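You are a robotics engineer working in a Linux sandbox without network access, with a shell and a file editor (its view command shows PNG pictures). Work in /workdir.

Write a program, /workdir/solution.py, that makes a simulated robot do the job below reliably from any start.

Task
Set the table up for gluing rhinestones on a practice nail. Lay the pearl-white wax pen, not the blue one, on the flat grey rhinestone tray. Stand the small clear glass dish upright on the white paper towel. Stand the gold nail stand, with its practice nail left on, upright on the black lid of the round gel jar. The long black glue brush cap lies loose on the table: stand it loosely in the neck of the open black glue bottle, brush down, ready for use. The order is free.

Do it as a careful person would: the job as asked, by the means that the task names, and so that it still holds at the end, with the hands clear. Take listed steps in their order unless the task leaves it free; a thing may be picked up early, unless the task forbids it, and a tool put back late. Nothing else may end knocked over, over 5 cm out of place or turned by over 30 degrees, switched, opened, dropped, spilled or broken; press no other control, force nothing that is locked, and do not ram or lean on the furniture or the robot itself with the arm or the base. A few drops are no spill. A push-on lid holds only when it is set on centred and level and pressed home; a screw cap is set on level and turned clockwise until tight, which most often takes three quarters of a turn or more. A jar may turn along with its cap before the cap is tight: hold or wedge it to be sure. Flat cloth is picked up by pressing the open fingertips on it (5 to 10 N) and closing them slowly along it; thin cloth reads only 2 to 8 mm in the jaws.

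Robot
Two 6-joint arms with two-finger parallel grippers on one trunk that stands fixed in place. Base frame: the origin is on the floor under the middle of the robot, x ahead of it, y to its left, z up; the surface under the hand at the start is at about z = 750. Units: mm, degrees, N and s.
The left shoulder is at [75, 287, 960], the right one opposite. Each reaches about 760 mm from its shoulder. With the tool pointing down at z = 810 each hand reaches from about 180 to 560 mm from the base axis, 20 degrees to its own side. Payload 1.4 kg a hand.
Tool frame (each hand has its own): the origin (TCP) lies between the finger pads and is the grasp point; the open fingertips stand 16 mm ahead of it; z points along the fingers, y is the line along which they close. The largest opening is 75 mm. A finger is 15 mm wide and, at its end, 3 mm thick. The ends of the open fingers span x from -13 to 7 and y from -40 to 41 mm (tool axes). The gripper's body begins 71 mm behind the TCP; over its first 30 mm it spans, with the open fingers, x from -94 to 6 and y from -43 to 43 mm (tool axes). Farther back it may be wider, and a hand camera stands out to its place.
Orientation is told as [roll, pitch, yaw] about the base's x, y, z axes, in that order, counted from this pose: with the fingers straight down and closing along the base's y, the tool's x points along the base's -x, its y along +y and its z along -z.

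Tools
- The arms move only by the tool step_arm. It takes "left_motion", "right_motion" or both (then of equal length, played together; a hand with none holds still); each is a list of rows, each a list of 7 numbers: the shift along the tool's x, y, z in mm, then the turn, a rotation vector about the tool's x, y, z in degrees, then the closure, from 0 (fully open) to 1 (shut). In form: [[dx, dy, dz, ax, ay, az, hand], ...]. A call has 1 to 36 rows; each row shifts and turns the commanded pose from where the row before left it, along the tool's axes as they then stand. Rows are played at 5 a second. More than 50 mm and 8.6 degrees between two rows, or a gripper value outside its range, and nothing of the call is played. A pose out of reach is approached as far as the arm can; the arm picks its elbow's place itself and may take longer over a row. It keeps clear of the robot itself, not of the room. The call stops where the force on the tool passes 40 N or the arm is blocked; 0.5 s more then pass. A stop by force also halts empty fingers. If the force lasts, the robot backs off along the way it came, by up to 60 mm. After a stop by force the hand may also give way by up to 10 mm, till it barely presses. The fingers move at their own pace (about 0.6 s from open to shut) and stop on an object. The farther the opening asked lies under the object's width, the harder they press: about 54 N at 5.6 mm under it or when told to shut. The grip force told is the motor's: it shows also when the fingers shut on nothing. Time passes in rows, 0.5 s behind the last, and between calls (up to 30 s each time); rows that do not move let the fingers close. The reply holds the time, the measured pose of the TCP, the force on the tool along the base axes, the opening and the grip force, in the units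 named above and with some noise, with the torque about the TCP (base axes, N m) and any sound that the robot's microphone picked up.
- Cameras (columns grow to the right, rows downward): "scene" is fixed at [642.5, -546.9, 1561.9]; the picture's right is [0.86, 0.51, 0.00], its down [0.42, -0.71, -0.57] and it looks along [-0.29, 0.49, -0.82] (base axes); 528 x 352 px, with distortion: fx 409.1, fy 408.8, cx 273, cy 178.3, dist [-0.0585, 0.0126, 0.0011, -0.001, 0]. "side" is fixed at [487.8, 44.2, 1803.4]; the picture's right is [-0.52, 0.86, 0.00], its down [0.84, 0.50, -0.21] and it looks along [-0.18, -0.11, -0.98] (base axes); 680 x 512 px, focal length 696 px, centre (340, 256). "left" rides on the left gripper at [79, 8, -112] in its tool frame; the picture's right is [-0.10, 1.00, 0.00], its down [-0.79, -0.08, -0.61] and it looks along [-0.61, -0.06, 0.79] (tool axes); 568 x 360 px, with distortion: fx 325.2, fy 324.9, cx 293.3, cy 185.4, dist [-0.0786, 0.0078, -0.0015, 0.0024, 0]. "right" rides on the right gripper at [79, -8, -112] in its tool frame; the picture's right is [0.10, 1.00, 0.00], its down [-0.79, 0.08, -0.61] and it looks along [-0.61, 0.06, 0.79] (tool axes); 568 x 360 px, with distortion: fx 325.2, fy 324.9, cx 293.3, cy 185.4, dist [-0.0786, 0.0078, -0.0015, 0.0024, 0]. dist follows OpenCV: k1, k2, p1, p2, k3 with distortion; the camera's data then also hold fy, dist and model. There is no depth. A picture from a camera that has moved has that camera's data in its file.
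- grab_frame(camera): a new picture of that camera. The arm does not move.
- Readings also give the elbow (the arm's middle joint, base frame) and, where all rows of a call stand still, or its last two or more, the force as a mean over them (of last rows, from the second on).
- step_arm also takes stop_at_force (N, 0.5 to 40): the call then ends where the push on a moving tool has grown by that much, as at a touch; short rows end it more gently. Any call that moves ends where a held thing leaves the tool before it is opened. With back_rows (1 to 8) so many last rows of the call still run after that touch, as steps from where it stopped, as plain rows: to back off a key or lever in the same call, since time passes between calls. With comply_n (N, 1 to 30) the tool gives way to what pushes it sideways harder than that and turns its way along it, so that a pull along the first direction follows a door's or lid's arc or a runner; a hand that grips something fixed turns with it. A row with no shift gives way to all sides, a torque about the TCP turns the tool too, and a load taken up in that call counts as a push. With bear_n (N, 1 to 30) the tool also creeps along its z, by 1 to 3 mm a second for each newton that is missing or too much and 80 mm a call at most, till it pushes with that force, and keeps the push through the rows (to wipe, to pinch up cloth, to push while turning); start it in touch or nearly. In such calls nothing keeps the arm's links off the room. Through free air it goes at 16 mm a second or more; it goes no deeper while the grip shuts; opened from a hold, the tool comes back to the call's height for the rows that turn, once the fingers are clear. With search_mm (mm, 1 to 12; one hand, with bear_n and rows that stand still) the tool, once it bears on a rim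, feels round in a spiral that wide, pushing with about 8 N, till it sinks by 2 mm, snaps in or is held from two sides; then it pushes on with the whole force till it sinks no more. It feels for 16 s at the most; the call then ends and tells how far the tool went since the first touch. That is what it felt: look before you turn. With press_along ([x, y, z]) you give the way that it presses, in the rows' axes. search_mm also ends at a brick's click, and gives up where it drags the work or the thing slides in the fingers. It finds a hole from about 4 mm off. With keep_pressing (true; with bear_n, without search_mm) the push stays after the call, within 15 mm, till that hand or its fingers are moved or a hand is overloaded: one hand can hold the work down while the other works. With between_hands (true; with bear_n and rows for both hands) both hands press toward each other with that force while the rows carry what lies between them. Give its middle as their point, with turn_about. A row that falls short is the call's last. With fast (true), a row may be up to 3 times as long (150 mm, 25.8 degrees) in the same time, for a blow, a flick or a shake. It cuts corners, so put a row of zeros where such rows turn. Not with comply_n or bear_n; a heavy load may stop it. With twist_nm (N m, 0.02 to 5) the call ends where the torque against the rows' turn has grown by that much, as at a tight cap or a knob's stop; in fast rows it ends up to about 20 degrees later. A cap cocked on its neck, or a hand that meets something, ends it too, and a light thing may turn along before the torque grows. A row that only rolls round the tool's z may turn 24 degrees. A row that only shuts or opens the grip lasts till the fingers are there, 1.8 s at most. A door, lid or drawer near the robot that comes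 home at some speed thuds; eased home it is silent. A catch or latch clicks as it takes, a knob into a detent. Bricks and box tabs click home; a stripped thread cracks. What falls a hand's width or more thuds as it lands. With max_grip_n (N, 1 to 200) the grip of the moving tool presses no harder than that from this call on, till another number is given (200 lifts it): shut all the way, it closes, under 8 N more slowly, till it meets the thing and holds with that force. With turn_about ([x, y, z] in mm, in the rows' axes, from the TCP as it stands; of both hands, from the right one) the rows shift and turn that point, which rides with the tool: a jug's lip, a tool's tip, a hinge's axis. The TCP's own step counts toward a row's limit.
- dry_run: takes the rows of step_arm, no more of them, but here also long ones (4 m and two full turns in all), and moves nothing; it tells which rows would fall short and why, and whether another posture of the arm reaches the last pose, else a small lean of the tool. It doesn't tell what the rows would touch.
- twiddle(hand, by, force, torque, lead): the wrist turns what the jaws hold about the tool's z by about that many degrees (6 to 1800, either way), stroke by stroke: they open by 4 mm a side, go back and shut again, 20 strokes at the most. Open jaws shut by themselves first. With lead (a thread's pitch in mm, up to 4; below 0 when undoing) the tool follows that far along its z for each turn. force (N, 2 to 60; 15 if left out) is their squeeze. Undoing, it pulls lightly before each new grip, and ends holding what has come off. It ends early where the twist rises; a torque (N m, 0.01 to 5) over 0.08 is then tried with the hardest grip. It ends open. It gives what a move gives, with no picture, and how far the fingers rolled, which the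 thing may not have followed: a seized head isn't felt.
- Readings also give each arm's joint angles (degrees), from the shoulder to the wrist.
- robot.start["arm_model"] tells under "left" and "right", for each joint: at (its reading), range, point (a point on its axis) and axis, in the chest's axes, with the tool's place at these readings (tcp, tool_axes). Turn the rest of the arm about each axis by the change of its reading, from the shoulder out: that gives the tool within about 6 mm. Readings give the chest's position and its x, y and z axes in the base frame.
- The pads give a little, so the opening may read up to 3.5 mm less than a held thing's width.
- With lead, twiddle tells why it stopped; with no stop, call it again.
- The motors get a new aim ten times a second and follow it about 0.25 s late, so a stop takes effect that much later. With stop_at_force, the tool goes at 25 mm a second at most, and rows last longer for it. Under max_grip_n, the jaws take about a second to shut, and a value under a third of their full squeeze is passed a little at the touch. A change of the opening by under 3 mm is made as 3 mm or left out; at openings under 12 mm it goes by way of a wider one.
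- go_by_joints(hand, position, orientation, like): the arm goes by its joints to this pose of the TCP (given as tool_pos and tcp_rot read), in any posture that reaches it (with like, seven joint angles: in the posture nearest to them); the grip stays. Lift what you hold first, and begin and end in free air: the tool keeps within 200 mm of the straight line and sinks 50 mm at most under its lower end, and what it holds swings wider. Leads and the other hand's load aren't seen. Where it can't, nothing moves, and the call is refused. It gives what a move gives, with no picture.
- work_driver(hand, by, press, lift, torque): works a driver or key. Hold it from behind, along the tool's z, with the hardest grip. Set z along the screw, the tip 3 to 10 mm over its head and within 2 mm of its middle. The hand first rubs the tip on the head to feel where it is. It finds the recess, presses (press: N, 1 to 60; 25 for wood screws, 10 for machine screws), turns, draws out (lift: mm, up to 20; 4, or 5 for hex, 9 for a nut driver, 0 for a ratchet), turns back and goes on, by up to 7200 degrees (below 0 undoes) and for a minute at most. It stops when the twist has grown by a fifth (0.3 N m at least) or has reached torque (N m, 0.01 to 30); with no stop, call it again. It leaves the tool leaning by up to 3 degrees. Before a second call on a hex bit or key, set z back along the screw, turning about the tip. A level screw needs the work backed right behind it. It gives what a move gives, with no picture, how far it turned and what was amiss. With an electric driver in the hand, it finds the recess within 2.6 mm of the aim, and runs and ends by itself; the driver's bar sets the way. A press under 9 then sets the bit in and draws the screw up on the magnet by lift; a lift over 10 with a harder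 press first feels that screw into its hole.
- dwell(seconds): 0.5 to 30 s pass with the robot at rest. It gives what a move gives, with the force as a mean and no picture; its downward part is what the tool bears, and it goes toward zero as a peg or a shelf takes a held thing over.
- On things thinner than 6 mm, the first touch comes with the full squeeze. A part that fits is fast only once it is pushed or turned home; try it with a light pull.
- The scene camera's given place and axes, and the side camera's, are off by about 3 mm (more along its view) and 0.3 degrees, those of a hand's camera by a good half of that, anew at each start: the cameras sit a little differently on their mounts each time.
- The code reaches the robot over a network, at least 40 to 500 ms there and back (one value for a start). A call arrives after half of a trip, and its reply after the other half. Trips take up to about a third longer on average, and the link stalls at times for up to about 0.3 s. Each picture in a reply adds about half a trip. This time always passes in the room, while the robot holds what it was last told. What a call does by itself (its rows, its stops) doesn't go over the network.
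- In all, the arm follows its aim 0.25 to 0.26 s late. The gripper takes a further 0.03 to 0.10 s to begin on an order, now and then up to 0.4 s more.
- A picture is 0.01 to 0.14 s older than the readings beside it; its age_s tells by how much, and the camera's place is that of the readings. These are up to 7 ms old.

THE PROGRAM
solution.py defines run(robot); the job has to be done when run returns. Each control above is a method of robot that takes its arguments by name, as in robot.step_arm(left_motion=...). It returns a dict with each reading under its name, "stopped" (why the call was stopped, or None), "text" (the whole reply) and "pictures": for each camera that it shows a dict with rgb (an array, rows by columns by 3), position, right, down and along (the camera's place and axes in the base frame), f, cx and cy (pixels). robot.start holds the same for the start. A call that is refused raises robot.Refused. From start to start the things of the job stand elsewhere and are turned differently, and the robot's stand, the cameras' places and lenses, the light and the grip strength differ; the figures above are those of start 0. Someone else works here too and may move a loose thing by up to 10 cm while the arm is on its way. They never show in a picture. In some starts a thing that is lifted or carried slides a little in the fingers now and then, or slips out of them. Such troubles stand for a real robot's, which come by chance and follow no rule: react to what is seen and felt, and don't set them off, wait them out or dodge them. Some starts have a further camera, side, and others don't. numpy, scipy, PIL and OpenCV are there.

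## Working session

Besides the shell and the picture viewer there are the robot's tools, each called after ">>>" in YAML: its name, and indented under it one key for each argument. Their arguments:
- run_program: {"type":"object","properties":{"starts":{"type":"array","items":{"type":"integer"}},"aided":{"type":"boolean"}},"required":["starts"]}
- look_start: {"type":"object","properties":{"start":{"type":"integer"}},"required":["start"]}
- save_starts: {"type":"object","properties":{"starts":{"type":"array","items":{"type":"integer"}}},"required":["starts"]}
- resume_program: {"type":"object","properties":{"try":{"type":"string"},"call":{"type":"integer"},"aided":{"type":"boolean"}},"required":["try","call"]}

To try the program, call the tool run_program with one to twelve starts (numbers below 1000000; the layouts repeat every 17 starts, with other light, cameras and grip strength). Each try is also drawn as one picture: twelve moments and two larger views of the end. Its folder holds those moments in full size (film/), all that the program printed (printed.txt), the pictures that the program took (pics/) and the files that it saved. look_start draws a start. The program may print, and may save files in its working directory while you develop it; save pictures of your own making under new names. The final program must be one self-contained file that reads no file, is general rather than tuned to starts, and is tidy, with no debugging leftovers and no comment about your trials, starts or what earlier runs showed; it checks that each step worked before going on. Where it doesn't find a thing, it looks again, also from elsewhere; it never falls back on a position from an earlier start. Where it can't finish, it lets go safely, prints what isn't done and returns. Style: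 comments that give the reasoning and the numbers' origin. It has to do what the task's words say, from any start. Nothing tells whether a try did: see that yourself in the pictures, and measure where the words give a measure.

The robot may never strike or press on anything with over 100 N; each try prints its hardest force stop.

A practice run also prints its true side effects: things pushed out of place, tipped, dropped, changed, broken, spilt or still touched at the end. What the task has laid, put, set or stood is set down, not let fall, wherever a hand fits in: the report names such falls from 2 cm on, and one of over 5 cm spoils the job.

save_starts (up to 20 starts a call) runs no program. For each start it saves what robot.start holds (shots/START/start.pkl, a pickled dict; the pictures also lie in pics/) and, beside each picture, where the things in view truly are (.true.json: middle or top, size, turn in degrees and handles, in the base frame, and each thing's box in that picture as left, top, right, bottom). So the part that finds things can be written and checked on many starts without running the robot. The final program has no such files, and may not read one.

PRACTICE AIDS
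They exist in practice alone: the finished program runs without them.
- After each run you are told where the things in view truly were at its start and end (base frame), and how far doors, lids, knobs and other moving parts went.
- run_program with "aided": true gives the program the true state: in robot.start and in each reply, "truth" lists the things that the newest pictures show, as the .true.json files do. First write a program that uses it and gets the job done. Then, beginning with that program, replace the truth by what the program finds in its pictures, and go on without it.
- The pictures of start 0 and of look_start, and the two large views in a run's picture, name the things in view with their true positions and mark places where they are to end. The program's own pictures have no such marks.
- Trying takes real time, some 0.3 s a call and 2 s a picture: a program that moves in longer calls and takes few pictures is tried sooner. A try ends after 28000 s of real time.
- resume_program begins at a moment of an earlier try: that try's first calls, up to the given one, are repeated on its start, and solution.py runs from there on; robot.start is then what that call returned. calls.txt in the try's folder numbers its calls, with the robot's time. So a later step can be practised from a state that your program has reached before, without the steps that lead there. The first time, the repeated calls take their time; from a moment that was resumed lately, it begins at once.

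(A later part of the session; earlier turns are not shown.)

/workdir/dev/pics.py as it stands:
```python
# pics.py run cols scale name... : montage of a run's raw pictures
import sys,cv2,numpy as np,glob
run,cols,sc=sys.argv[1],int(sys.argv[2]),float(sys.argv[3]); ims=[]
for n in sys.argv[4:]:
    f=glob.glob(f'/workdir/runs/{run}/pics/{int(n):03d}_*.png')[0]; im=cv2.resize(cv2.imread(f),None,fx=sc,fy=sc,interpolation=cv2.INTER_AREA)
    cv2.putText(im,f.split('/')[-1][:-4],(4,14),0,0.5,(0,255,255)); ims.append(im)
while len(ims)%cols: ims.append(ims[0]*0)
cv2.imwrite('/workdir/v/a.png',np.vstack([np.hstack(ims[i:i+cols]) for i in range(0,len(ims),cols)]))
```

>>> run_program:
  starts: [3000,3001,3002,3003,3004,3005,3006,3007,3008]

```text
start 3000: the program ran to its end; ended at 1140 s after 593 calls; force stops 0; side effects: none; picture: runs/026_start3000/film.png
truly, at the start (base frame, mm): pearl wax pen middle [306.0, -109.0, 755.0], turned -90.0 degrees; rhinestone tray middle [383.0, 144.0, 754.0], turned -96.0 degrees; dappen dish middle [305.0, 316.0, 764.0], turned -81.0 degrees; paper towel middle [519.0, 111.0, 751.0], its own corners [[556.0, 181.0, 750.0], [556.0, 181.0, 751.0], [591.0, 77.0, 751.0], [591.0, 77.0, 750.0]], 53% lying open; gold nail stand middle [450.0, -370.0, 768.0], turned 90.0 degrees; gel jar lid middle [496.0, -234.0, 789.0], turned 90.0 degrees; glue brush cap middle [418.0, -70.0, 759.0], turned 90.0 degrees; nail glue bottle middle [427.0, -141.0, 778.0], turned -72.0 degrees; primer brush cap middle [383.0, -275.0, 787.0], turned 98.0 degrees; nail drill handpiece middle [315.0, 197.0, 766.0], turned 90.0 degrees; primer bottle middle [383.0, -275.0, 774.0], turned 98.0 degrees; liner brush middle [424.0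, -219.0, 755.0], turned 23.0 degrees; handpiece cradle middle [315.0, 200.0, 761.0], turned 90.0 degrees; cotton swab middle [336.0, -279.0, 752.0], turned -168.0 degrees; blue wax pen middle [383.0, -294.0, 756.0], turned -173.0 degrees; builder gel jar middle [496.0, -234.0, 770.0], turned 90.0 degrees
truly, at the end (base frame, mm): pearl wax pen middle [384.0, 142.0, 763.0], turned -80.0 degrees; rhinestone tray middle [383.0, 144.0, 754.0], turned -96.0 degrees; dappen dish middle [518.0, 110.0, 765.0], turned 88.0 degrees; paper towel middle [519.0, 111.0, 751.0], its own corners [[556.0, 181.0, 750.0], [556.0, 181.0, 751.0], [591.0, 77.0, 751.0], [591.0, 77.0, 750.0]], 53% lying open; gold nail stand middle [499.0, -234.0, 813.0], turned 75.0 degrees; gel jar lid middle [496.0, -234.0, 789.0], turned 90.0 degrees; glue brush cap middle [426.0, -141.0, 810.0], turned 75.0 degrees; nail glue bottle middle [426.0, -141.0, 778.0], turned -72.0 degrees; sanding band middle [315.0, 281.0, 766.0], turned to -0.0 degrees (shut 0.0, open 360.0); primer brush cap middle [383.0, -275.0, 787.0], turned 98.0 degrees; cherry brush cap middle [415.0, 335.0, 789.0], turned 76.0 degrees; cotton swab middle [336.0, -279.0, 752.0], turned -168.0 degrees; direction slider middle [353.0, -490.0, 825.0], slid to 0.0 (shut 0.0, open 14.0); rose brush cap middle [423.0, 385.0, 789.0], turned 84.0 degrees; nail drill handpiece middle [315.0, 197.0, 766.0], turned 90.0 degrees; primer bottle middle [383.0, -275.0, 774.0], turned 98.0 degrees
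truly, parts that move: sanding band turns from 0 (shut) to 360 (open) degrees: -0 at the start, -0 to -0 on the way, -0 at the end; direction slider slides from 0 (shut) to 14 (open) mm: 0 at the start, 0 to 0 on the way, 0 at the end; drill power switch turns from -13 (shut) to 13 (open) degrees: -13 at the start, -13 to -13 on the way, -13 at the end; speed dial turns from 0 (shut) to 270 (open) degrees: 0 at the start, 0 to 0 on the way, 0 at the end; rhinestone box lid turns from 0 (shut) to 115 (open) degrees: -0 at the start, -0 to -0 on the way, -0 at the end; remover pump slides from 0 (shut) to 12 (open) mm: -0 at the start, -0 to -0 on the way, -0 at the end; clamp lamp switch turns from -13 (shut) to 13 (open) degrees: 13 at the start, 13 to 13 on the way, 13 at the end
Done: the dish is on the towel.
Done: the pen is on the tray.
Done: the stand is on the jar.
Done: the cap is on the bottle.

start 3001: the program ran to its end; ended at 979 s after 591 calls; force stops 0; side effects: none; picture: runs/026_start3001/film.png
truly, at the start (base frame, mm): pearl wax pen middle [242.0, -17.0, 755.0], turned 102.0 degrees; rhinestone tray middle [324.0, 107.0, 754.0], turned 177.0 degrees; dappen dish middle [300.0, 444.0, 764.0], turned -110.0 degrees; paper towel middle [469.0, 210.0, 751.0], its own corners [[506.0, 281.0, 750.0], [506.0, 281.0, 751.0], [541.0, 177.0, 751.0], [541.0, 177.0, 750.0]], 53% lying open; gold nail stand middle [400.0, -270.0, 768.0], turned 90.0 degrees; gel jar lid middle [446.0, -134.0, 789.0], turned 90.0 degrees; glue brush cap middle [367.0, 30.0, 759.0], turned 90.0 degrees; nail glue bottle middle [455.0, -24.0, 778.0], turned -126.0 degrees; primer brush cap middle [333.0, -175.0, 787.0], turned 98.0 degrees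; large blue rhinestone middle [307.0, 95.0, 755.0], turned 76.0 degrees; primer bottle middle [333.0, -175.0, 774.0], turned 98.0 degrees; liner brush middle [374.0, -119.0, 755.0], turned 23.0 degrees; cotton swab middle [286.0, -179.0, 752.0], turned -168.0 degrees; nail drill handpiece middle [265.0, 297.0, 766.0], turned 90.0 degrees; blue wax pen middle [333.0, -194.0, 756.0], turned -173.0 degrees; handpiece cradle middle [265.0, 300.0, 761.0], turned 90.0 degrees
truly, at the end (base frame, mm): pearl wax pen middle [323.0, 107.0, 763.0], turned 177.0 degrees; rhinestone tray middle [324.0, 107.0, 754.0], turned 177.0 degrees; dappen dish middle [467.0, 210.0, 765.0], turned -121.0 degrees; paper towel middle [469.0, 210.0, 751.0], its own corners [[506.0, 281.0, 750.0], [506.0, 281.0, 751.0], [541.0, 177.0, 751.0], [541.0, 177.0, 750.0]], 53% lying open; gold nail stand middle [448.0, -138.0, 813.0], turned 75.0 degrees; gel jar lid middle [446.0, -135.0, 789.0], turned 90.0 degrees; glue brush cap middle [455.0, -26.0, 810.0], turned 115.0 degrees; nail glue bottle middle [455.0, -26.0, 778.0], turned -126.0 degrees; direction slider middle [303.0, -390.0, 825.0], slid to 0.0 (shut 0.0, open 14.0); drill power switch middle [343.0, -382.0, 822.0], turned to -13.0 degrees (shut -13.0, open 13.0); speed dial middle [342.0, -441.0, 826.0], turned to 0.0 degrees (shut 0.0, open 270.0); nail drill handpiece middle [265.0, 297.0, 766.0], turned 90.0 degrees; handpiece cradle middle [265.0, 300.0, 761.0], turned 90.0 degrees; nail drill control box middle [325.0, -420.0, 785.0], turned 90.0 degrees; cherry brush cap middle [365.0, 435.0, 789.0], turned 76.0 degrees; primer brush cap middle [333.0, -175.0, 787.0], turned 98.0 degrees
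truly, parts that move: sanding band turns from 0 (shut) to 360 (open) degrees: -0 at the start, -0 to -0 on the way, -0 at the end; direction slider slides from 0 (shut) to 14 (open) mm: 0 at the start, 0 to 0 on the way, 0 at the end; drill power switch turns from -13 (shut) to 13 (open) degrees: -13 at the start, -13 to -13 on the way, -13 at the end; speed dial turns from 0 (shut) to 270 (open) degrees: 0 at the start, 0 to 0 on the way, 0 at the end
Done: the dish is on the towel.
Done: the pen is on the tray.
Done: the stand is on the jar.
Done: the cap is on the bottle.

start 3002: the program ran to its end; ended at 972 s after 572 calls; force stops 0; side effects: none; picture: runs/026_start3002/film.png
truly, at the start (base frame, mm): pearl wax pen middle [342.0, -89.0, 755.0], turned -12.0 degrees; rhinestone tray middle [376.0, 110.0, 754.0], turned 162.0 degrees; dappen dish middle [344.0, 399.0, 764.0], turned -7.0 degrees; paper towel middle [519.0, 161.0, 751.0], its own corners [[556.0, 231.0, 750.0], [556.0, 231.0, 751.0], [591.0, 127.0, 751.0], [591.0, 127.0, 750.0]], 53% lying open; gold nail stand middle [450.0, -320.0, 768.0], turned 90.0 degrees; gel jar lid middle [496.0, -184.0, 789.0], turned 90.0 degrees; glue brush cap middle [418.0, -20.0, 759.0], turned 90.0 degrees; nail glue bottle middle [477.0, -102.0, 778.0], turned 55.0 degrees; primer brush cap middle [383.0, -225.0, 787.0], turned 98.0 degrees; primer bottle middle [383.0, -225.0, 774.0], turned 98.0 degrees; nail drill handpiece middle [315.0, 247.0, 766.0], turned 90.0 degrees; cotton swab middle [336.0, -229.0, 752.0], turned -168.0 degrees; handpiece cradle middle [315.0, 250.0, 761.0], turned 90.0 degrees; liner brush middle [424.0, -169.0, 755.0], turned 23.0 degrees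; blue wax pen middle [383.0, -244.0, 756.0], turned -173.0 degrees; sanding band middle [315.0, 331.0, 766.0], turned to -0.0 degrees (shut 0.0, open 360.0)
truly, at the end (base frame, mm): pearl wax pen middle [381.0, 108.0, 763.0], turned -3.0 degrees; rhinestone tray middle [376.0, 110.0, 754.0], turned 162.0 degrees; dappen dish middle [518.0, 159.0, 765.0], turned -17.0 degrees; paper towel middle [519.0, 161.0, 751.0], its own corners [[556.0, 231.0, 750.0], [556.0, 231.0, 751.0], [591.0, 127.0, 751.0], [591.0, 127.0, 750.0]], 53% lying open; gold nail stand middle [499.0, -185.0, 813.0], turned 75.0 degrees; gel jar lid middle [496.0, -184.0, 789.0], turned 90.0 degrees; glue brush cap middle [477.0, -102.0, 810.0], turned 77.0 degrees; nail glue bottle middle [477.0, -102.0, 778.0], turned 55.0 degrees; direction slider middle [353.0, -440.0, 825.0], slid to 0.0 (shut 0.0, open 14.0); sanding band middle [315.0, 331.0, 766.0], turned to -0.0 degrees (shut 0.0, open 360.0); nail drill handpiece middle [315.0, 247.0, 766.0], turned 90.0 degrees; drill power switch middle [394.0, -432.0, 822.0], turned to -13.0 degrees (shut -13.0, open 13.0); handpiece cradle middle [315.0, 250.0, 761.0], turned 90.0 degrees; cherry brush cap middle [415.0, 385.0, 789.0], turned 76.0 degrees; primer brush cap middle [383.0, -225.0, 787.0], turned 98.0 degrees; cotton swab middle [336.0, -229.0, 752.0], turned -168.0 degrees
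truly, parts that move: sanding band turns from 0 (shut) to 360 (open) degrees: -0 at the start, -0 to -0 on the way, -0 at the end; direction slider slides from 0 (shut) to 14 (open) mm: 0 at the start, 0 to 0 on the way, 0 at the end; drill power switch turns from -13 (shut) to 13 (open) degrees: -13 at the start, -13 to -13 on the way, -13 at the end; speed dial turns from 0 (shut) to 270 (open) degrees: 0 at the start, 0 to 0 on the way, 0 at the end; rhinestone box lid turns from 0 (shut) to 115 (open) degrees: -0 at the start, -0 to -0 on the way, -0 at the end
Done: the dish is on the towel.
Done: the pen is on the tray.
Done: the stand is on the jar.
Done: the cap is on the bottle.

start 3003: the program ran to its end; ended at 1012 s after 578 calls; force stops 0; side effects: none; picture: runs/026_start3003/film.png
truly, at the start (base frame, mm): pearl wax pen middle [385.0, -17.0, 755.0], turned 8.0 degrees; rhinestone tray middle [448.0, 139.0, 754.0], turned 106.0 degrees; dappen dish middle [471.0, 227.0, 764.0], turned 87.0 degrees; paper towel middle [569.0, 111.0, 751.0], its own corners [[606.0, 181.0, 750.0], [606.0, 181.0, 751.0], [641.0, 77.0, 751.0], [641.0, 77.0, 750.0]], 53% lying open; gold nail stand middle [500.0, -370.0, 768.0], turned 90.0 degrees; gel jar lid middle [546.0, -234.0, 789.0], turned 90.0 degrees; glue brush cap middle [468.0, -70.0, 759.0], turned 90.0 degrees; nail glue bottle middle [511.0, -141.0, 778.0], turned -145.0 degrees; primer brush cap middle [433.0, -275.0, 787.0], turned 98.0 degrees; nail drill handpiece middle [365.0, 197.0, 766.0], turned 90.0 degrees; cotton swab middle [386.0, -279.0, 752.0], turned -168.0 degrees; primer bottle middle [433.0, -275.0, 774.0], turned 98.0 degrees; handpiece cradle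 middle [365.0, 200.0, 761.0], turned 90.0 degrees; liner brush middle [474.0, -219.0, 755.0], turned 23.0 degrees; blue wax pen middle [433.0, -294.0, 756.0], turned -173.0 degrees; coiled cord middle [305.0, -189.0, 678.0]
truly, at the end (base frame, mm): pearl wax pen middle [449.0, 138.0, 763.0], turned -59.0 degrees; rhinestone tray middle [448.0, 139.0, 754.0], turned 106.0 degrees; dappen dish middle [570.0, 109.0, 765.0], turned -15.0 degrees; paper towel middle [569.0, 111.0, 751.0], its own corners [[606.0, 181.0, 750.0], [606.0, 181.0, 751.0], [641.0, 77.0, 751.0], [641.0, 77.0, 750.0]], 53% lying open; gold nail stand middle [549.0, -233.0, 813.0], turned 75.0 degrees; gel jar lid middle [546.0, -233.0, 789.0], turned 90.0 degrees; glue brush cap middle [510.0, -141.0, 810.0], turned 34.0 degrees; nail glue bottle middle [510.0, -141.0, 778.0], turned -145.0 degrees; sanding band middle [365.0, 281.0, 766.0], turned to -0.0 degrees (shut 0.0, open 360.0); primer brush cap middle [433.0, -275.0, 787.0], turned 98.0 degrees; direction slider middle [403.0, -490.0, 825.0], slid to 0.0 (shut 0.0, open 14.0); cotton swab middle [386.0, -279.0, 752.0], turned -168.0 degrees; nail drill handpiece middle [365.0, 197.0, 766.0], turned 90.0 degrees; handpiece cradle middle [365.0, 200.0, 761.0], turned 90.0 degrees; cherry brush cap middle [465.0, 335.0, 789.0], turned 76.0 degrees; primer bottle middle [433.0, -275.0, 774.0], turned 98.0 degrees
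truly, parts that move: sanding band turns from 0 (shut) to 360 (open) degrees: -0 at the start, -0 to -0 on the way, -0 at the end; direction slider slides from 0 (shut) to 14 (open) mm: 0 at the start, 0 to 0 on the way, 0 at the end; clamp lamp switch turns from -13 (shut) to 13 (open) degrees: 13 at the start, 13 to 13 on the way, 13 at the end; drill power switch turns from -13 (shut) to 13 (open) degrees: -13 at the start, -13 to -13 on the way, -13 at the end; speed dial turns from 0 (shut) to 270 (open) degrees: 0 at the start, 0 to 0 on the way, 0 at the end; rhinestone box lid turns from 0 (shut) to 115 (open) degrees: -0 at the start, -0 to -0 on the way, -0 at the end
Done: the dish is on the towel.
Done: the pen is on the tray.
Done: the stand is on the jar.
Done: the cap is on the bottle.

start 3004: the program ran to its end; ended at 995 s after 576 calls; force stops 0; side effects: none; picture: runs/026_start3004/film.png
truly, at the start (base frame, mm): pearl wax pen middle [388.0, 47.0, 755.0], turned 155.0 degrees; rhinestone tray middle [399.0, 157.0, 754.0], turned -95.0 degrees; dappen dish middle [423.0, 295.0, 764.0], turned -64.0 degrees; paper towel middle [519.0, 160.0, 751.0], its own corners [[556.0, 231.0, 750.0], [556.0, 231.0, 751.0], [591.0, 127.0, 751.0], [591.0, 127.0, 750.0]], 53% lying open; gold nail stand middle [450.0, -320.0, 768.0], turned 90.0 degrees; gel jar lid middle [496.0, -184.0, 789.0], turned 90.0 degrees; glue brush cap middle [417.0, -20.0, 759.0], turned 90.0 degrees; nail glue bottle middle [418.0, -75.0, 778.0], turned 98.0 degrees; nail drill handpiece middle [315.0, 247.0, 766.0], turned 90.0 degrees; primer brush cap middle [383.0, -225.0, 787.0], turned 98.0 degrees; handpiece cradle middle [315.0,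 250.0, 761.0], turned 90.0 degrees; cotton swab middle [336.0, -229.0, 752.0], turned -168.0 degrees; primer bottle middle [383.0, -225.0, 774.0], turned 98.0 degrees; liner brush middle [424.0, -169.0, 755.0], turned 23.0 degrees; sanding band middle [315.0, 331.0, 766.0], turned to -0.0 degrees (shut 0.0, open 360.0); blue wax pen middle [383.0, -244.0, 756.0], turned -173.0 degrees
truly, at the end (base frame, mm): pearl wax pen middle [398.0, 159.0, 763.0], turned 86.0 degrees; rhinestone tray middle [399.0, 157.0, 754.0], turned -95.0 degrees; dappen dish middle [518.0, 158.0, 765.0], turned -166.0 degrees; paper towel middle [519.0, 160.0, 751.0], its own corners [[556.0, 231.0, 750.0], [556.0, 231.0, 751.0], [591.0, 127.0, 751.0], [591.0, 127.0, 750.0]], 53% lying open; gold nail stand middle [498.0, -185.0, 813.0], turned 75.0 degrees; gel jar lid middle [496.0, -184.0, 789.0], turned 90.0 degrees; glue brush cap middle [417.0, -75.0, 810.0], turned 55.0 degrees; nail glue bottle middle [417.0, -75.0, 778.0], turned 98.0 degrees; sanding band middle [315.0, 331.0, 766.0], turned to -0.0 degrees (shut 0.0, open 360.0); direction slider middle [353.0, -440.0, 825.0], slid to 0.0 (shut 0.0, open 14.0); nail drill handpiece middle [315.0, 247.0, 766.0], turned 90.0 degrees; drill power switch middle [393.0, -432.0, 822.0], turned to -13.0 degrees (shut -13.0, open 13.0); handpiece cradle middle [315.0, 250.0, 761.0], turned 90.0 degrees; primer brush cap middle [383.0, -225.0, 787.0], turned 98.0 degrees; cherry brush cap middle [415.0, 385.0, 789.0], turned 76.0 degrees; cotton swab middle [336.0, -229.0, 752.0], turned -168.0 degrees
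truly, parts that move: sanding band turns from 0 (shut) to 360 (open) degrees: -0 at the start, -0 to -0 on the way, -0 at the end; direction slider slides from 0 (shut) to 14 (open) mm: 0 at the start, 0 to 0 on the way, 0 at the end; drill power switch turns from -13 (shut) to 13 (open) degrees: -13 at the start, -13 to -13 on the way, -13 at the end; speed dial turns from 0 (shut) to 270 (open) degrees: 0 at the start, 0 to 0 on the way, 0 at the end; rhinestone box lid turns from 0 (shut) to 115 (open) degrees: -0 at the start, -0 to -0 on the way, -0 at the end
Done: the dish is on the towel.
Done: the pen is on the tray.
Done: the stand is on the jar.
Done: the cap is on the bottle.

start 3005: the program ran to its end; ended at 1204 s after 579 calls; force stops 0; side effects: none; picture: runs/026_start3005/film.png
truly, at the start (base frame, mm): pearl wax pen middle [348.0, 71.0, 755.0], turned -175.0 degrees; rhinestone tray middle [380.0, 170.0, 754.0], turned 90.0 degrees; dappen dish middle [422.0, 319.0, 764.0], turned -80.0 degrees; paper towel middle [519.0, 161.0, 751.0], its own corners [[556.0, 231.0, 750.0], [556.0, 231.0, 751.0], [591.0, 127.0, 751.0], [591.0, 127.0, 750.0]], 53% lying open; gold nail stand middle [450.0, -320.0, 768.0], turned 90.0 degrees; gel jar lid middle [496.0, -184.0, 789.0], turned 90.0 degrees; glue brush cap middle [418.0, -20.0, 759.0], turned 90.0 degrees; nail glue bottle middle [482.0, -92.0, 778.0], turned 17.0 degrees; primer brush cap middle [383.0, -225.0, 787.0], turned 98.0 degrees; primer bottle middle [383.0, -225.0, 774.0], turned 98.0 degrees; nail drill handpiece middle [315.0, 247.0, 766.0], turned 90.0 degrees; cotton swab middle [336.0, -229.0, 752.0], turned -168.0 degrees; liner brush middle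 [424.0, -169.0, 755.0], turned 23.0 degrees; blue wax pen middle [383.0, -244.0, 756.0], turned -173.0 degrees; handpiece cradle middle [315.0, 250.0, 761.0], turned 90.0 degrees; builder gel jar middle [496.0, -184.0, 770.0], turned 90.0 degrees
truly, at the end (base frame, mm): pearl wax pen middle [382.0, 174.0, 763.0], turned 90.0 degrees; rhinestone tray middle [381.0, 170.0, 754.0], turned 90.0 degrees; dappen dish middle [516.0, 158.0, 765.0], turned 43.0 degrees; paper towel middle [519.0, 161.0, 751.0], its own corners [[556.0, 231.0, 750.0], [556.0, 231.0, 751.0], [591.0, 127.0, 751.0], [591.0, 127.0, 750.0]], 53% lying open; gold nail stand middle [500.0, -184.0, 813.0], turned 75.0 degrees; gel jar lid middle [496.0, -184.0, 789.0], turned 90.0 degrees; glue brush cap middle [481.0, -91.0, 810.0], turned 54.0 degrees; nail glue bottle middle [481.0, -91.0, 778.0], turned 17.0 degrees; direction slider middle [353.0, -440.0, 825.0], slid to 0.0 (shut 0.0, open 14.0); sanding band middle [315.0, 331.0, 766.0], turned to -0.0 degrees (shut 0.0, open 360.0); nail drill handpiece middle [315.0, 247.0, 766.0], turned 90.0 degrees; drill power switch middle [394.0, -432.0, 822.0], turned to -13.0 degrees (shut -13.0, open 13.0); handpiece cradle middle [315.0, 250.0, 761.0], turned 90.0 degrees; primer brush cap middle [383.0, -225.0, 787.0], turned 98.0 degrees; cherry brush cap middle [415.0, 385.0, 789.0], turned 76.0 degrees; speed dial middle [392.0, -491.0, 826.0], turned to 0.0 degrees (shut 0.0, open 270.0)
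truly, parts that move: sanding band turns from 0 (shut) to 360 (open) degrees: -0 at the start, -0 to -0 on the way, -0 at the end; direction slider slides from 0 (shut) to 14 (open) mm: 0 at the start, 0 to 0 on the way, 0 at the end; drill power switch turns from -13 (shut) to 13 (open) degrees: -13 at the start, -13 to -13 on the way, -13 at the end; speed dial turns from 0 (shut) to 270 (open) degrees: 0 at the start, 0 to 0 on the way, 0 at the end; rhinestone box lid turns from 0 (shut) to 115 (open) degrees: -0 at the start, -0 to -0 on the way, -0 at the end
Done: the dish is on the towel.
Done: the pen is on the tray.
Done: the stand is on the jar.
Done: the cap is on the bottle.

start 3006: the program ran to its end; ended at 1057 s after 593 calls; force stops 0; side effects: none; picture: runs/026_start3006/film.png
truly, at the start (base frame, mm): pearl wax pen middle [310.0, 23.0, 755.0], turned 56.0 degrees; rhinestone tray middle [380.0, 170.0, 754.0], turned 90.0 degrees; dappen dish middle [396.0, 252.0, 764.0], turned 6.0 degrees; paper towel middle [519.0, 161.0, 751.0], its own corners [[556.0, 231.0, 750.0], [556.0, 231.0, 751.0], [591.0, 127.0, 751.0], [591.0, 127.0, 750.0]], 53% lying open; gold nail stand middle [450.0, -320.0, 768.0], turned 90.0 degrees; gel jar lid middle [496.0, -184.0, 789.0], turned 90.0 degrees; glue brush cap middle [418.0, -20.0, 759.0], turned 90.0 degrees; nail glue bottle middle [492.0, -72.0, 778.0], turned 63.0 degrees; primer brush cap middle [383.0, -225.0, 787.0], turned 98.0 degrees; nail drill handpiece middle [315.0, 247.0, 766.0], turned 90.0 degrees; handpiece cradle middle [315.0, 250.0, 761.0], turned 90.0 degrees; cotton swab middle [336.0, -229.0, 752.0], turned -168.0 degrees; primer bottle middle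 [383.0, -225.0, 774.0], turned 98.0 degrees; liner brush middle [424.0, -169.0, 755.0], turned 23.0 degrees; blue wax pen middle [383.0, -244.0, 756.0], turned -173.0 degrees; sanding band middle [315.0, 331.0, 766.0], turned to -0.0 degrees (shut 0.0, open 360.0)
truly, at the end (base frame, mm): pearl wax pen middle [383.0, 173.0, 763.0], turned 90.0 degrees; rhinestone tray middle [380.0, 171.0, 754.0], turned 90.0 degrees; dappen dish middle [518.0, 158.0, 765.0], turned 30.0 degrees; paper towel middle [519.0, 160.0, 751.0], its own corners [[556.0, 231.0, 750.0], [556.0, 231.0, 751.0], [591.0, 127.0, 751.0], [591.0, 127.0, 750.0]], 53% lying open; gold nail stand middle [499.0, -184.0, 813.0], turned 75.0 degrees; gel jar lid middle [496.0, -184.0, 789.0], turned 90.0 degrees; glue brush cap middle [491.0, -71.0, 810.0], turned 58.0 degrees; nail glue bottle middle [491.0, -71.0, 778.0], turned 63.0 degrees; direction slider middle [353.0, -440.0, 825.0], slid to 0.0 (shut 0.0, open 14.0); sanding band middle [315.0, 331.0, 766.0], turned to -0.0 degrees (shut 0.0, open 360.0); drill power switch middle [394.0, -432.0, 822.0], turned to -13.0 degrees (shut -13.0, open 13.0); nail drill handpiece middle [315.0, 247.0, 766.0], turned 90.0 degrees; handpiece cradle middle [315.0, 250.0, 761.0], turned 90.0 degrees; primer brush cap middle [383.0, -225.0, 787.0], turned 98.0 degrees; cherry brush cap middle [415.0, 385.0, 789.0], turned 76.0 degrees; cotton swab middle [336.0, -229.0, 752.0], turned -168.0 degrees
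truly, parts that move: sanding band turns from 0 (shut) to 360 (open) degrees: -0 at the start, -0 to -0 on the way, -0 at the end; direction slider slides from 0 (shut) to 14 (open) mm: 0 at the start, 0 to 0 on the way, 0 at the end; drill power switch turns from -13 (shut) to 13 (open) degrees: -13 at the start, -13 to -13 on the way, -13 at the end; speed dial turns from 0 (shut) to 270 (open) degrees: 0 at the start, 0 to 0 on the way, 0 at the end; rhinestone box lid turns from 0 (shut) to 115 (open) degrees: -0 at the start, -0 to -0 on the way, -0 at the end
Done: the dish is on the towel.
Done: the pen is on the tray.
Done: the stand is on the jar.
Done: the cap is on the bottle.

start 3007: the program ran to its end; ended at 1378 s after 689 calls; force stops 0; side effects: none; picture: runs/026_start3007/film.png
truly, at the start (base frame, mm): pearl wax pen middle [400.0, 101.0, 755.0], turned -159.0 degrees; rhinestone tray middle [452.0, 215.0, 754.0], turned 84.0 degrees; dappen dish middle [439.0, 365.0, 764.0], turned 149.0 degrees; paper towel middle [569.0, 210.0, 751.0], its own corners [[606.0, 281.0, 750.0], [606.0, 281.0, 751.0], [641.0, 177.0, 751.0], [641.0, 177.0, 750.0]], 53% lying open; gold nail stand middle [500.0, -270.0, 768.0], turned 90.0 degrees; gel jar lid middle [546.0, -134.0, 789.0], turned 90.0 degrees; glue brush cap middle [467.0, 30.0, 759.0], turned 90.0 degrees; nail glue bottle middle [547.0, -30.0, 778.0], turned -74.0 degrees; nail drill handpiece middle [365.0, 297.0, 766.0], turned 90.0 degrees; handpiece cradle middle [365.0, 300.0, 761.0], turned 90.0 degrees; primer brush cap middle [433.0, -175.0, 787.0], turned 98.0 degrees; sanding band middle [365.0, 381.0, 766.0], turned to -0.0 degrees (shut 0.0,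 open 360.0); cotton swab middle [386.0, -179.0, 752.0], turned -168.0 degrees; primer bottle middle [433.0, -175.0, 774.0], turned 98.0 degrees; blue wax pen middle [433.0, -194.0, 756.0], turned -173.0 degrees; liner brush middle [474.0, -119.0, 755.0], turned 23.0 degrees
truly, at the end (base frame, mm): pearl wax pen middle [455.0, 219.0, 763.0], turned 99.0 degrees; rhinestone tray middle [452.0, 216.0, 754.0], turned 83.0 degrees; dappen dish middle [569.0, 207.0, 765.0], turned -73.0 degrees; paper towel middle [569.0, 210.0, 751.0], its own corners [[606.0, 281.0, 750.0], [606.0, 281.0, 751.0], [641.0, 177.0, 751.0], [641.0, 177.0, 750.0]], 53% lying open; gold nail stand middle [549.0, -133.0, 813.0], turned 84.0 degrees; gel jar lid middle [546.0, -135.0, 789.0], turned 90.0 degrees; glue brush cap middle [548.0, -31.0, 810.0], turned 92.0 degrees; nail glue bottle middle [548.0, -31.0, 778.0], turned -74.0 degrees; direction slider middle [403.0, -390.0, 825.0], slid to 0.0 (shut 0.0, open 14.0); nail drill handpiece middle [365.0, 297.0, 766.0], turned 90.0 degrees; sanding band middle [365.0, 381.0, 766.0], turned to -0.0 degrees (shut 0.0, open 360.0); handpiece cradle middle [365.0, 300.0, 761.0], turned 90.0 degrees; drill power switch middle [443.0, -382.0, 822.0], turned to -13.0 degrees (shut -13.0, open 13.0); speed dial middle [442.0, -441.0, 826.0], turned to 0.0 degrees (shut 0.0, open 270.0); nail drill control box middle [425.0, -420.0, 785.0], turned 90.0 degrees; cherry brush cap middle [465.0, 435.0, 789.0], turned 76.0 degrees
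truly, parts that move: sanding band turns from 0 (shut) to 360 (open) degrees: -0 at the start, -0 to -0 on the way, -0 at the end; direction slider slides from 0 (shut) to 14 (open) mm: 0 at the start, 0 to 0 on the way, 0 at the end; drill power switch turns from -13 (shut) to 13 (open) degrees: -13 at the start, -13 to -13 on the way, -13 at the end; speed dial turns from 0 (shut) to 270 (open) degrees: 0 at the start, 0 to 0 on the way, 0 at the end; rhinestone box lid turns from 0 (shut) to 115 (open) degrees: -0 at the start, -0 to -0 on the way, -0 at the end
Setback: the right arm was stopped: stopped in row 4 (right hand): the held thing left the tool; the commanded pose is now the measured one.
Done: the dish is on the towel.
Done: the pen is on the tray.
Done: the stand is on the jar.
Done: the cap is on the bottle.

start 3008: the program ran to its end; ended at 1144 s after 756 calls; force stops 0; side effects: none; picture: runs/026_start3008/film.png
truly, at the start (base frame, mm): pearl wax pen middle [412.0, 48.0, 755.0], turned 171.0 degrees; rhinestone tray middle [396.0, 159.0, 754.0], turned -69.0 degrees; dappen dish middle [431.0, 302.0, 764.0], turned -161.0 degrees; paper towel middle [519.0, 161.0, 751.0], its own corners [[556.0, 231.0, 750.0], [556.0, 231.0, 751.0], [591.0, 127.0, 751.0], [591.0, 127.0, 750.0]], 53% lying open; gold nail stand middle [450.0, -320.0, 768.0], turned 90.0 degrees; gel jar lid middle [496.0, -184.0, 789.0], turned 90.0 degrees; glue brush cap middle [418.0, -20.0, 759.0], turned 90.0 degrees; nail glue bottle middle [496.0, -74.0, 778.0], turned 53.0 degrees; primer brush cap middle [383.0, -225.0, 787.0], turned 98.0 degrees; primer bottle middle [383.0, -225.0, 774.0], turned 98.0 degrees; nail drill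 handpiece middle [315.0, 247.0, 766.0], turned 90.0 degrees; cotton swab middle [336.0, -229.0, 752.0], turned -168.0 degrees; liner brush middle [424.0, -169.0, 755.0], turned 23.0 degrees; handpiece cradle middle [315.0, 250.0, 761.0], turned 90.0 degrees; blue wax pen middle [383.0, -244.0, 756.0], turned -173.0 degrees; builder gel jar middle [496.0, -184.0, 770.0], turned 90.0 degrees
truly, at the end (base frame, mm): pearl wax pen middle [397.0, 162.0, 763.0], turned 112.0 degrees; rhinestone tray middle [396.0, 159.0, 754.0], turned -69.0 degrees; dappen dish middle [519.0, 160.0, 765.0], turned 113.0 degrees; paper towel middle [519.0, 161.0, 751.0], its own corners [[556.0, 231.0, 750.0], [556.0, 231.0, 751.0], [591.0, 127.0, 751.0], [591.0, 127.0, 750.0]], 53% lying open; gold nail stand middle [499.0, -185.0, 813.0], turned 75.0 degrees; gel jar lid middle [496.0, -184.0, 789.0], turned 90.0 degrees; glue brush cap middle [485.0, -66.0, 810.0], turned 118.0 degrees; nail glue bottle middle [485.0, -66.0, 778.0], turned 52.0 degrees; sanding band middle [315.0, 331.0, 766.0], turned to -0.0 degrees (shut 0.0, open 360.0); direction slider middle [353.0, -440.0, 825.0], slid to 0.0 (shut 0.0, open 14.0); nail drill handpiece middle [315.0, 247.0, 766.0], turned 90.0 degrees; drill power switch middle [394.0, -432.0, 822.0], turned to -13.0 degrees (shut -13.0, open 13.0); handpiece cradle middle [315.0, 250.0, 761.0], turned 90.0 degrees; cherry brush cap middle [415.0, 385.0, 789.0], turned 76.0 degrees; primer brush cap middle [383.0, -225.0, 787.0], turned 98.0 degrees; cotton swab middle [336.0, -229.0, 752.0], turned -168.0 degrees
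truly, parts that move: sanding band turns from 0 (shut) to 360 (open) degrees: -0 at the start, -0 to -0 on the way, -0 at the end; direction slider slides from 0 (shut) to 14 (open) mm: 0 at the start, 0 to 0 on the way, 0 at the end; drill power switch turns from -13 (shut) to 13 (open) degrees: -13 at the start, -13 to -13 on the way, -13 at the end; speed dial turns from 0 (shut) to 270 (open) degrees: 0 at the start, 0 to 0 on the way, 0 at the end; rhinestone box lid turns from 0 (shut) to 115 (open) degrees: -0 at the start, -0 to -0 on the way, -0 at the end
Done: the dish is on the towel.
Done: the pen is on the tray.
Done: the stand is on the jar.
Done: the cap is on the bottle.
```

View /workdir/runs/026_start3008/film.png

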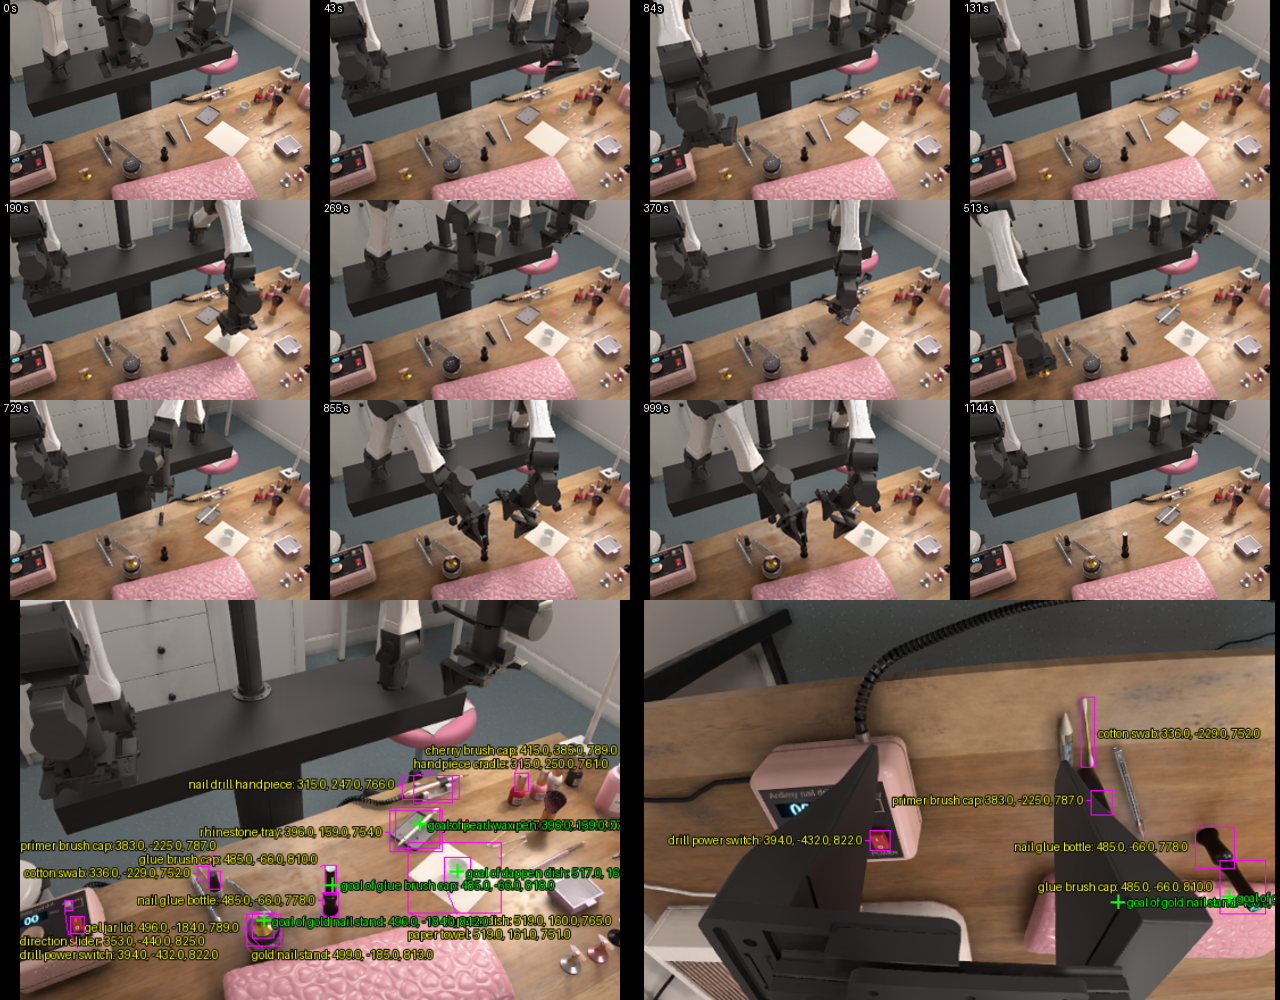

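```bash
cd /workdir; ls runs/026_start3008/pics/*.png | wc -l; ls runs/026_start3008/pics/*.png | sed 's/.*\///; s/.png//' | tail -125 | tr '\n' ' '; echo; grep -n "left the tool" -B3 -A3 runs/026_start3007/calls.txt | cut -c1-200; sed -n 1,3p runs/026_start3007/calls.txt | cut -c1-200
```

```text
254
560_right 562_left 563_right 565_left 566_right 571_left 572_right 574_left 575_right 580_left 581_right 583_left 584_right 586_left 587_right 589_left 590_right 595_left 596_right 599_left 600_right 602_left 603_right 605_left 606_right 608_left 609_right 611_left 612_right 614_left 615_right 617_left 618_right 620_left 621_right 623_left 624_right 626_left 627_right 629_left 630_right 632_left 633_right 635_left 636_right 638_left 639_right 641_left 642_right 644_left 645_right 647_left 648_right 650_left 651_right 657_left 658_right 660_left 661_right 663_left 664_right 666_left 667_right 669_left 670_right 672_left 673_right 675_left 676_right 678_left 679_right 681_left 682_right 684_left 685_right 687_left 688_right 690_left 691_right 693_left 694_right 696_left 697_right 699_left 700_right 702_left 703_right 705_left 706_right 709_left 710_right 712_left 713_right 715_left 716_right 718_left 719_right 721_left 722_right 724_left 725_right 727_left 728_right 730_left 731_right 733_left 734_right 756_left 759_left 762_left 765_left 768_left 771_left 774_left 777_left 780_left 784_right 787_right 791_right 794_right 797_right 800_right 803_right 806_right 809_right 
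1 0.7 s grab_frame
2 3.0 s step_arm
3 3.3 s grab_frame
```

```bash
cd /workdir; ls runs/026_start3008/pics/*.png | sed 's/.*\///; s/.png//' | sed -n '100,130p' | tr '\n' ' '; cat > dev/zoom.py <<'E'
# zoom.py run x y size cols nums... : crops of raw pictures
import sys,cv2,numpy as np,glob
run,x,y,s,cols=sys.argv[1],*map(int,sys.argv[2:6]); ims=[]
for n in sys.argv[6:]:
    f=glob.glob(f'/workdir/runs/{run}/pics/{int(n):03d}_*.png')[0]; im=cv2.imread(f)
    im=cv2.getRectSubPix(im,(s,s),(x,y))[::-1,::-1]; im=cv2.resize(im,(250,250),interpolation=cv2.INTER_CUBIC)
    im=(255*(im/255.)**0.6).astype('u1')
    cv2.putText(im,f.split('/')[-1][:-4],(4,14),0,0.5,(0,255,255)); ims.append(im)
while len(ims)%cols: ims.append(ims[0]*0)
cv2.imwrite('/workdir/v/a.png',np.vstack([np.hstack(ims[i:i+cols]) for i in range(0,len(ims),cols)]))
E
python dev/pics.py 026_start3008 2 1 565 566
```

```text
480_right 483_right 493_right 502_right 509_left 512_left 513_right 515_left 516_right 518_left 519_right 526_left 527_right 534_left 535_right 537_left 538_right 540_left 541_right 543_left 544_right 546_left 547_right 550_left 551_right 553_left 554_right 556_left 557_right 559_left 560_right 
```

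View /workdir/v/a.png

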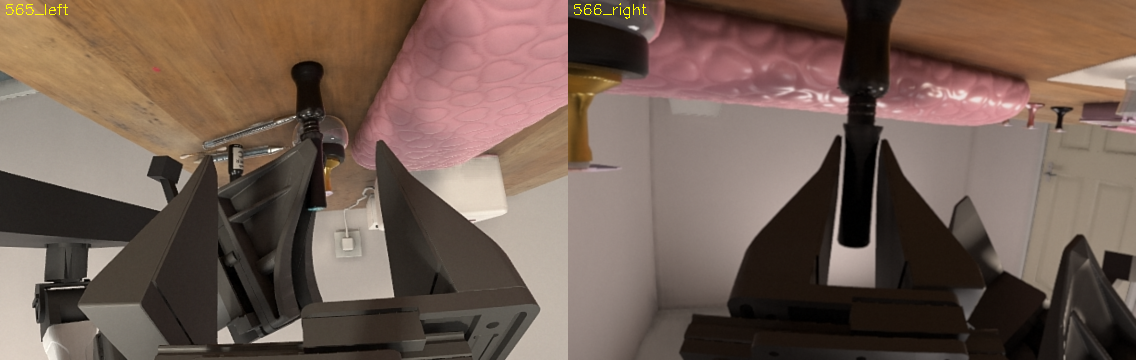

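```bash
cd /workdir; python dev/zoom.py 026_start3008 312 125 90 6 534 540 550 565 580 595 620 650 669 690 712 733; cp v/a.png v/b.png; python dev/zoom.py 026_start3008 295 115 100 6 535 541 551 566 581 596 621 651 670 691 713 734; python -c "
import cv2,numpy as np
cv2.imwrite('/workdir/v/a.png',np.vstack([cv2.imread('/workdir/v/b.png'),cv2.imread('/workdir/v/a.png')]))"
```

```text
(no output)
```

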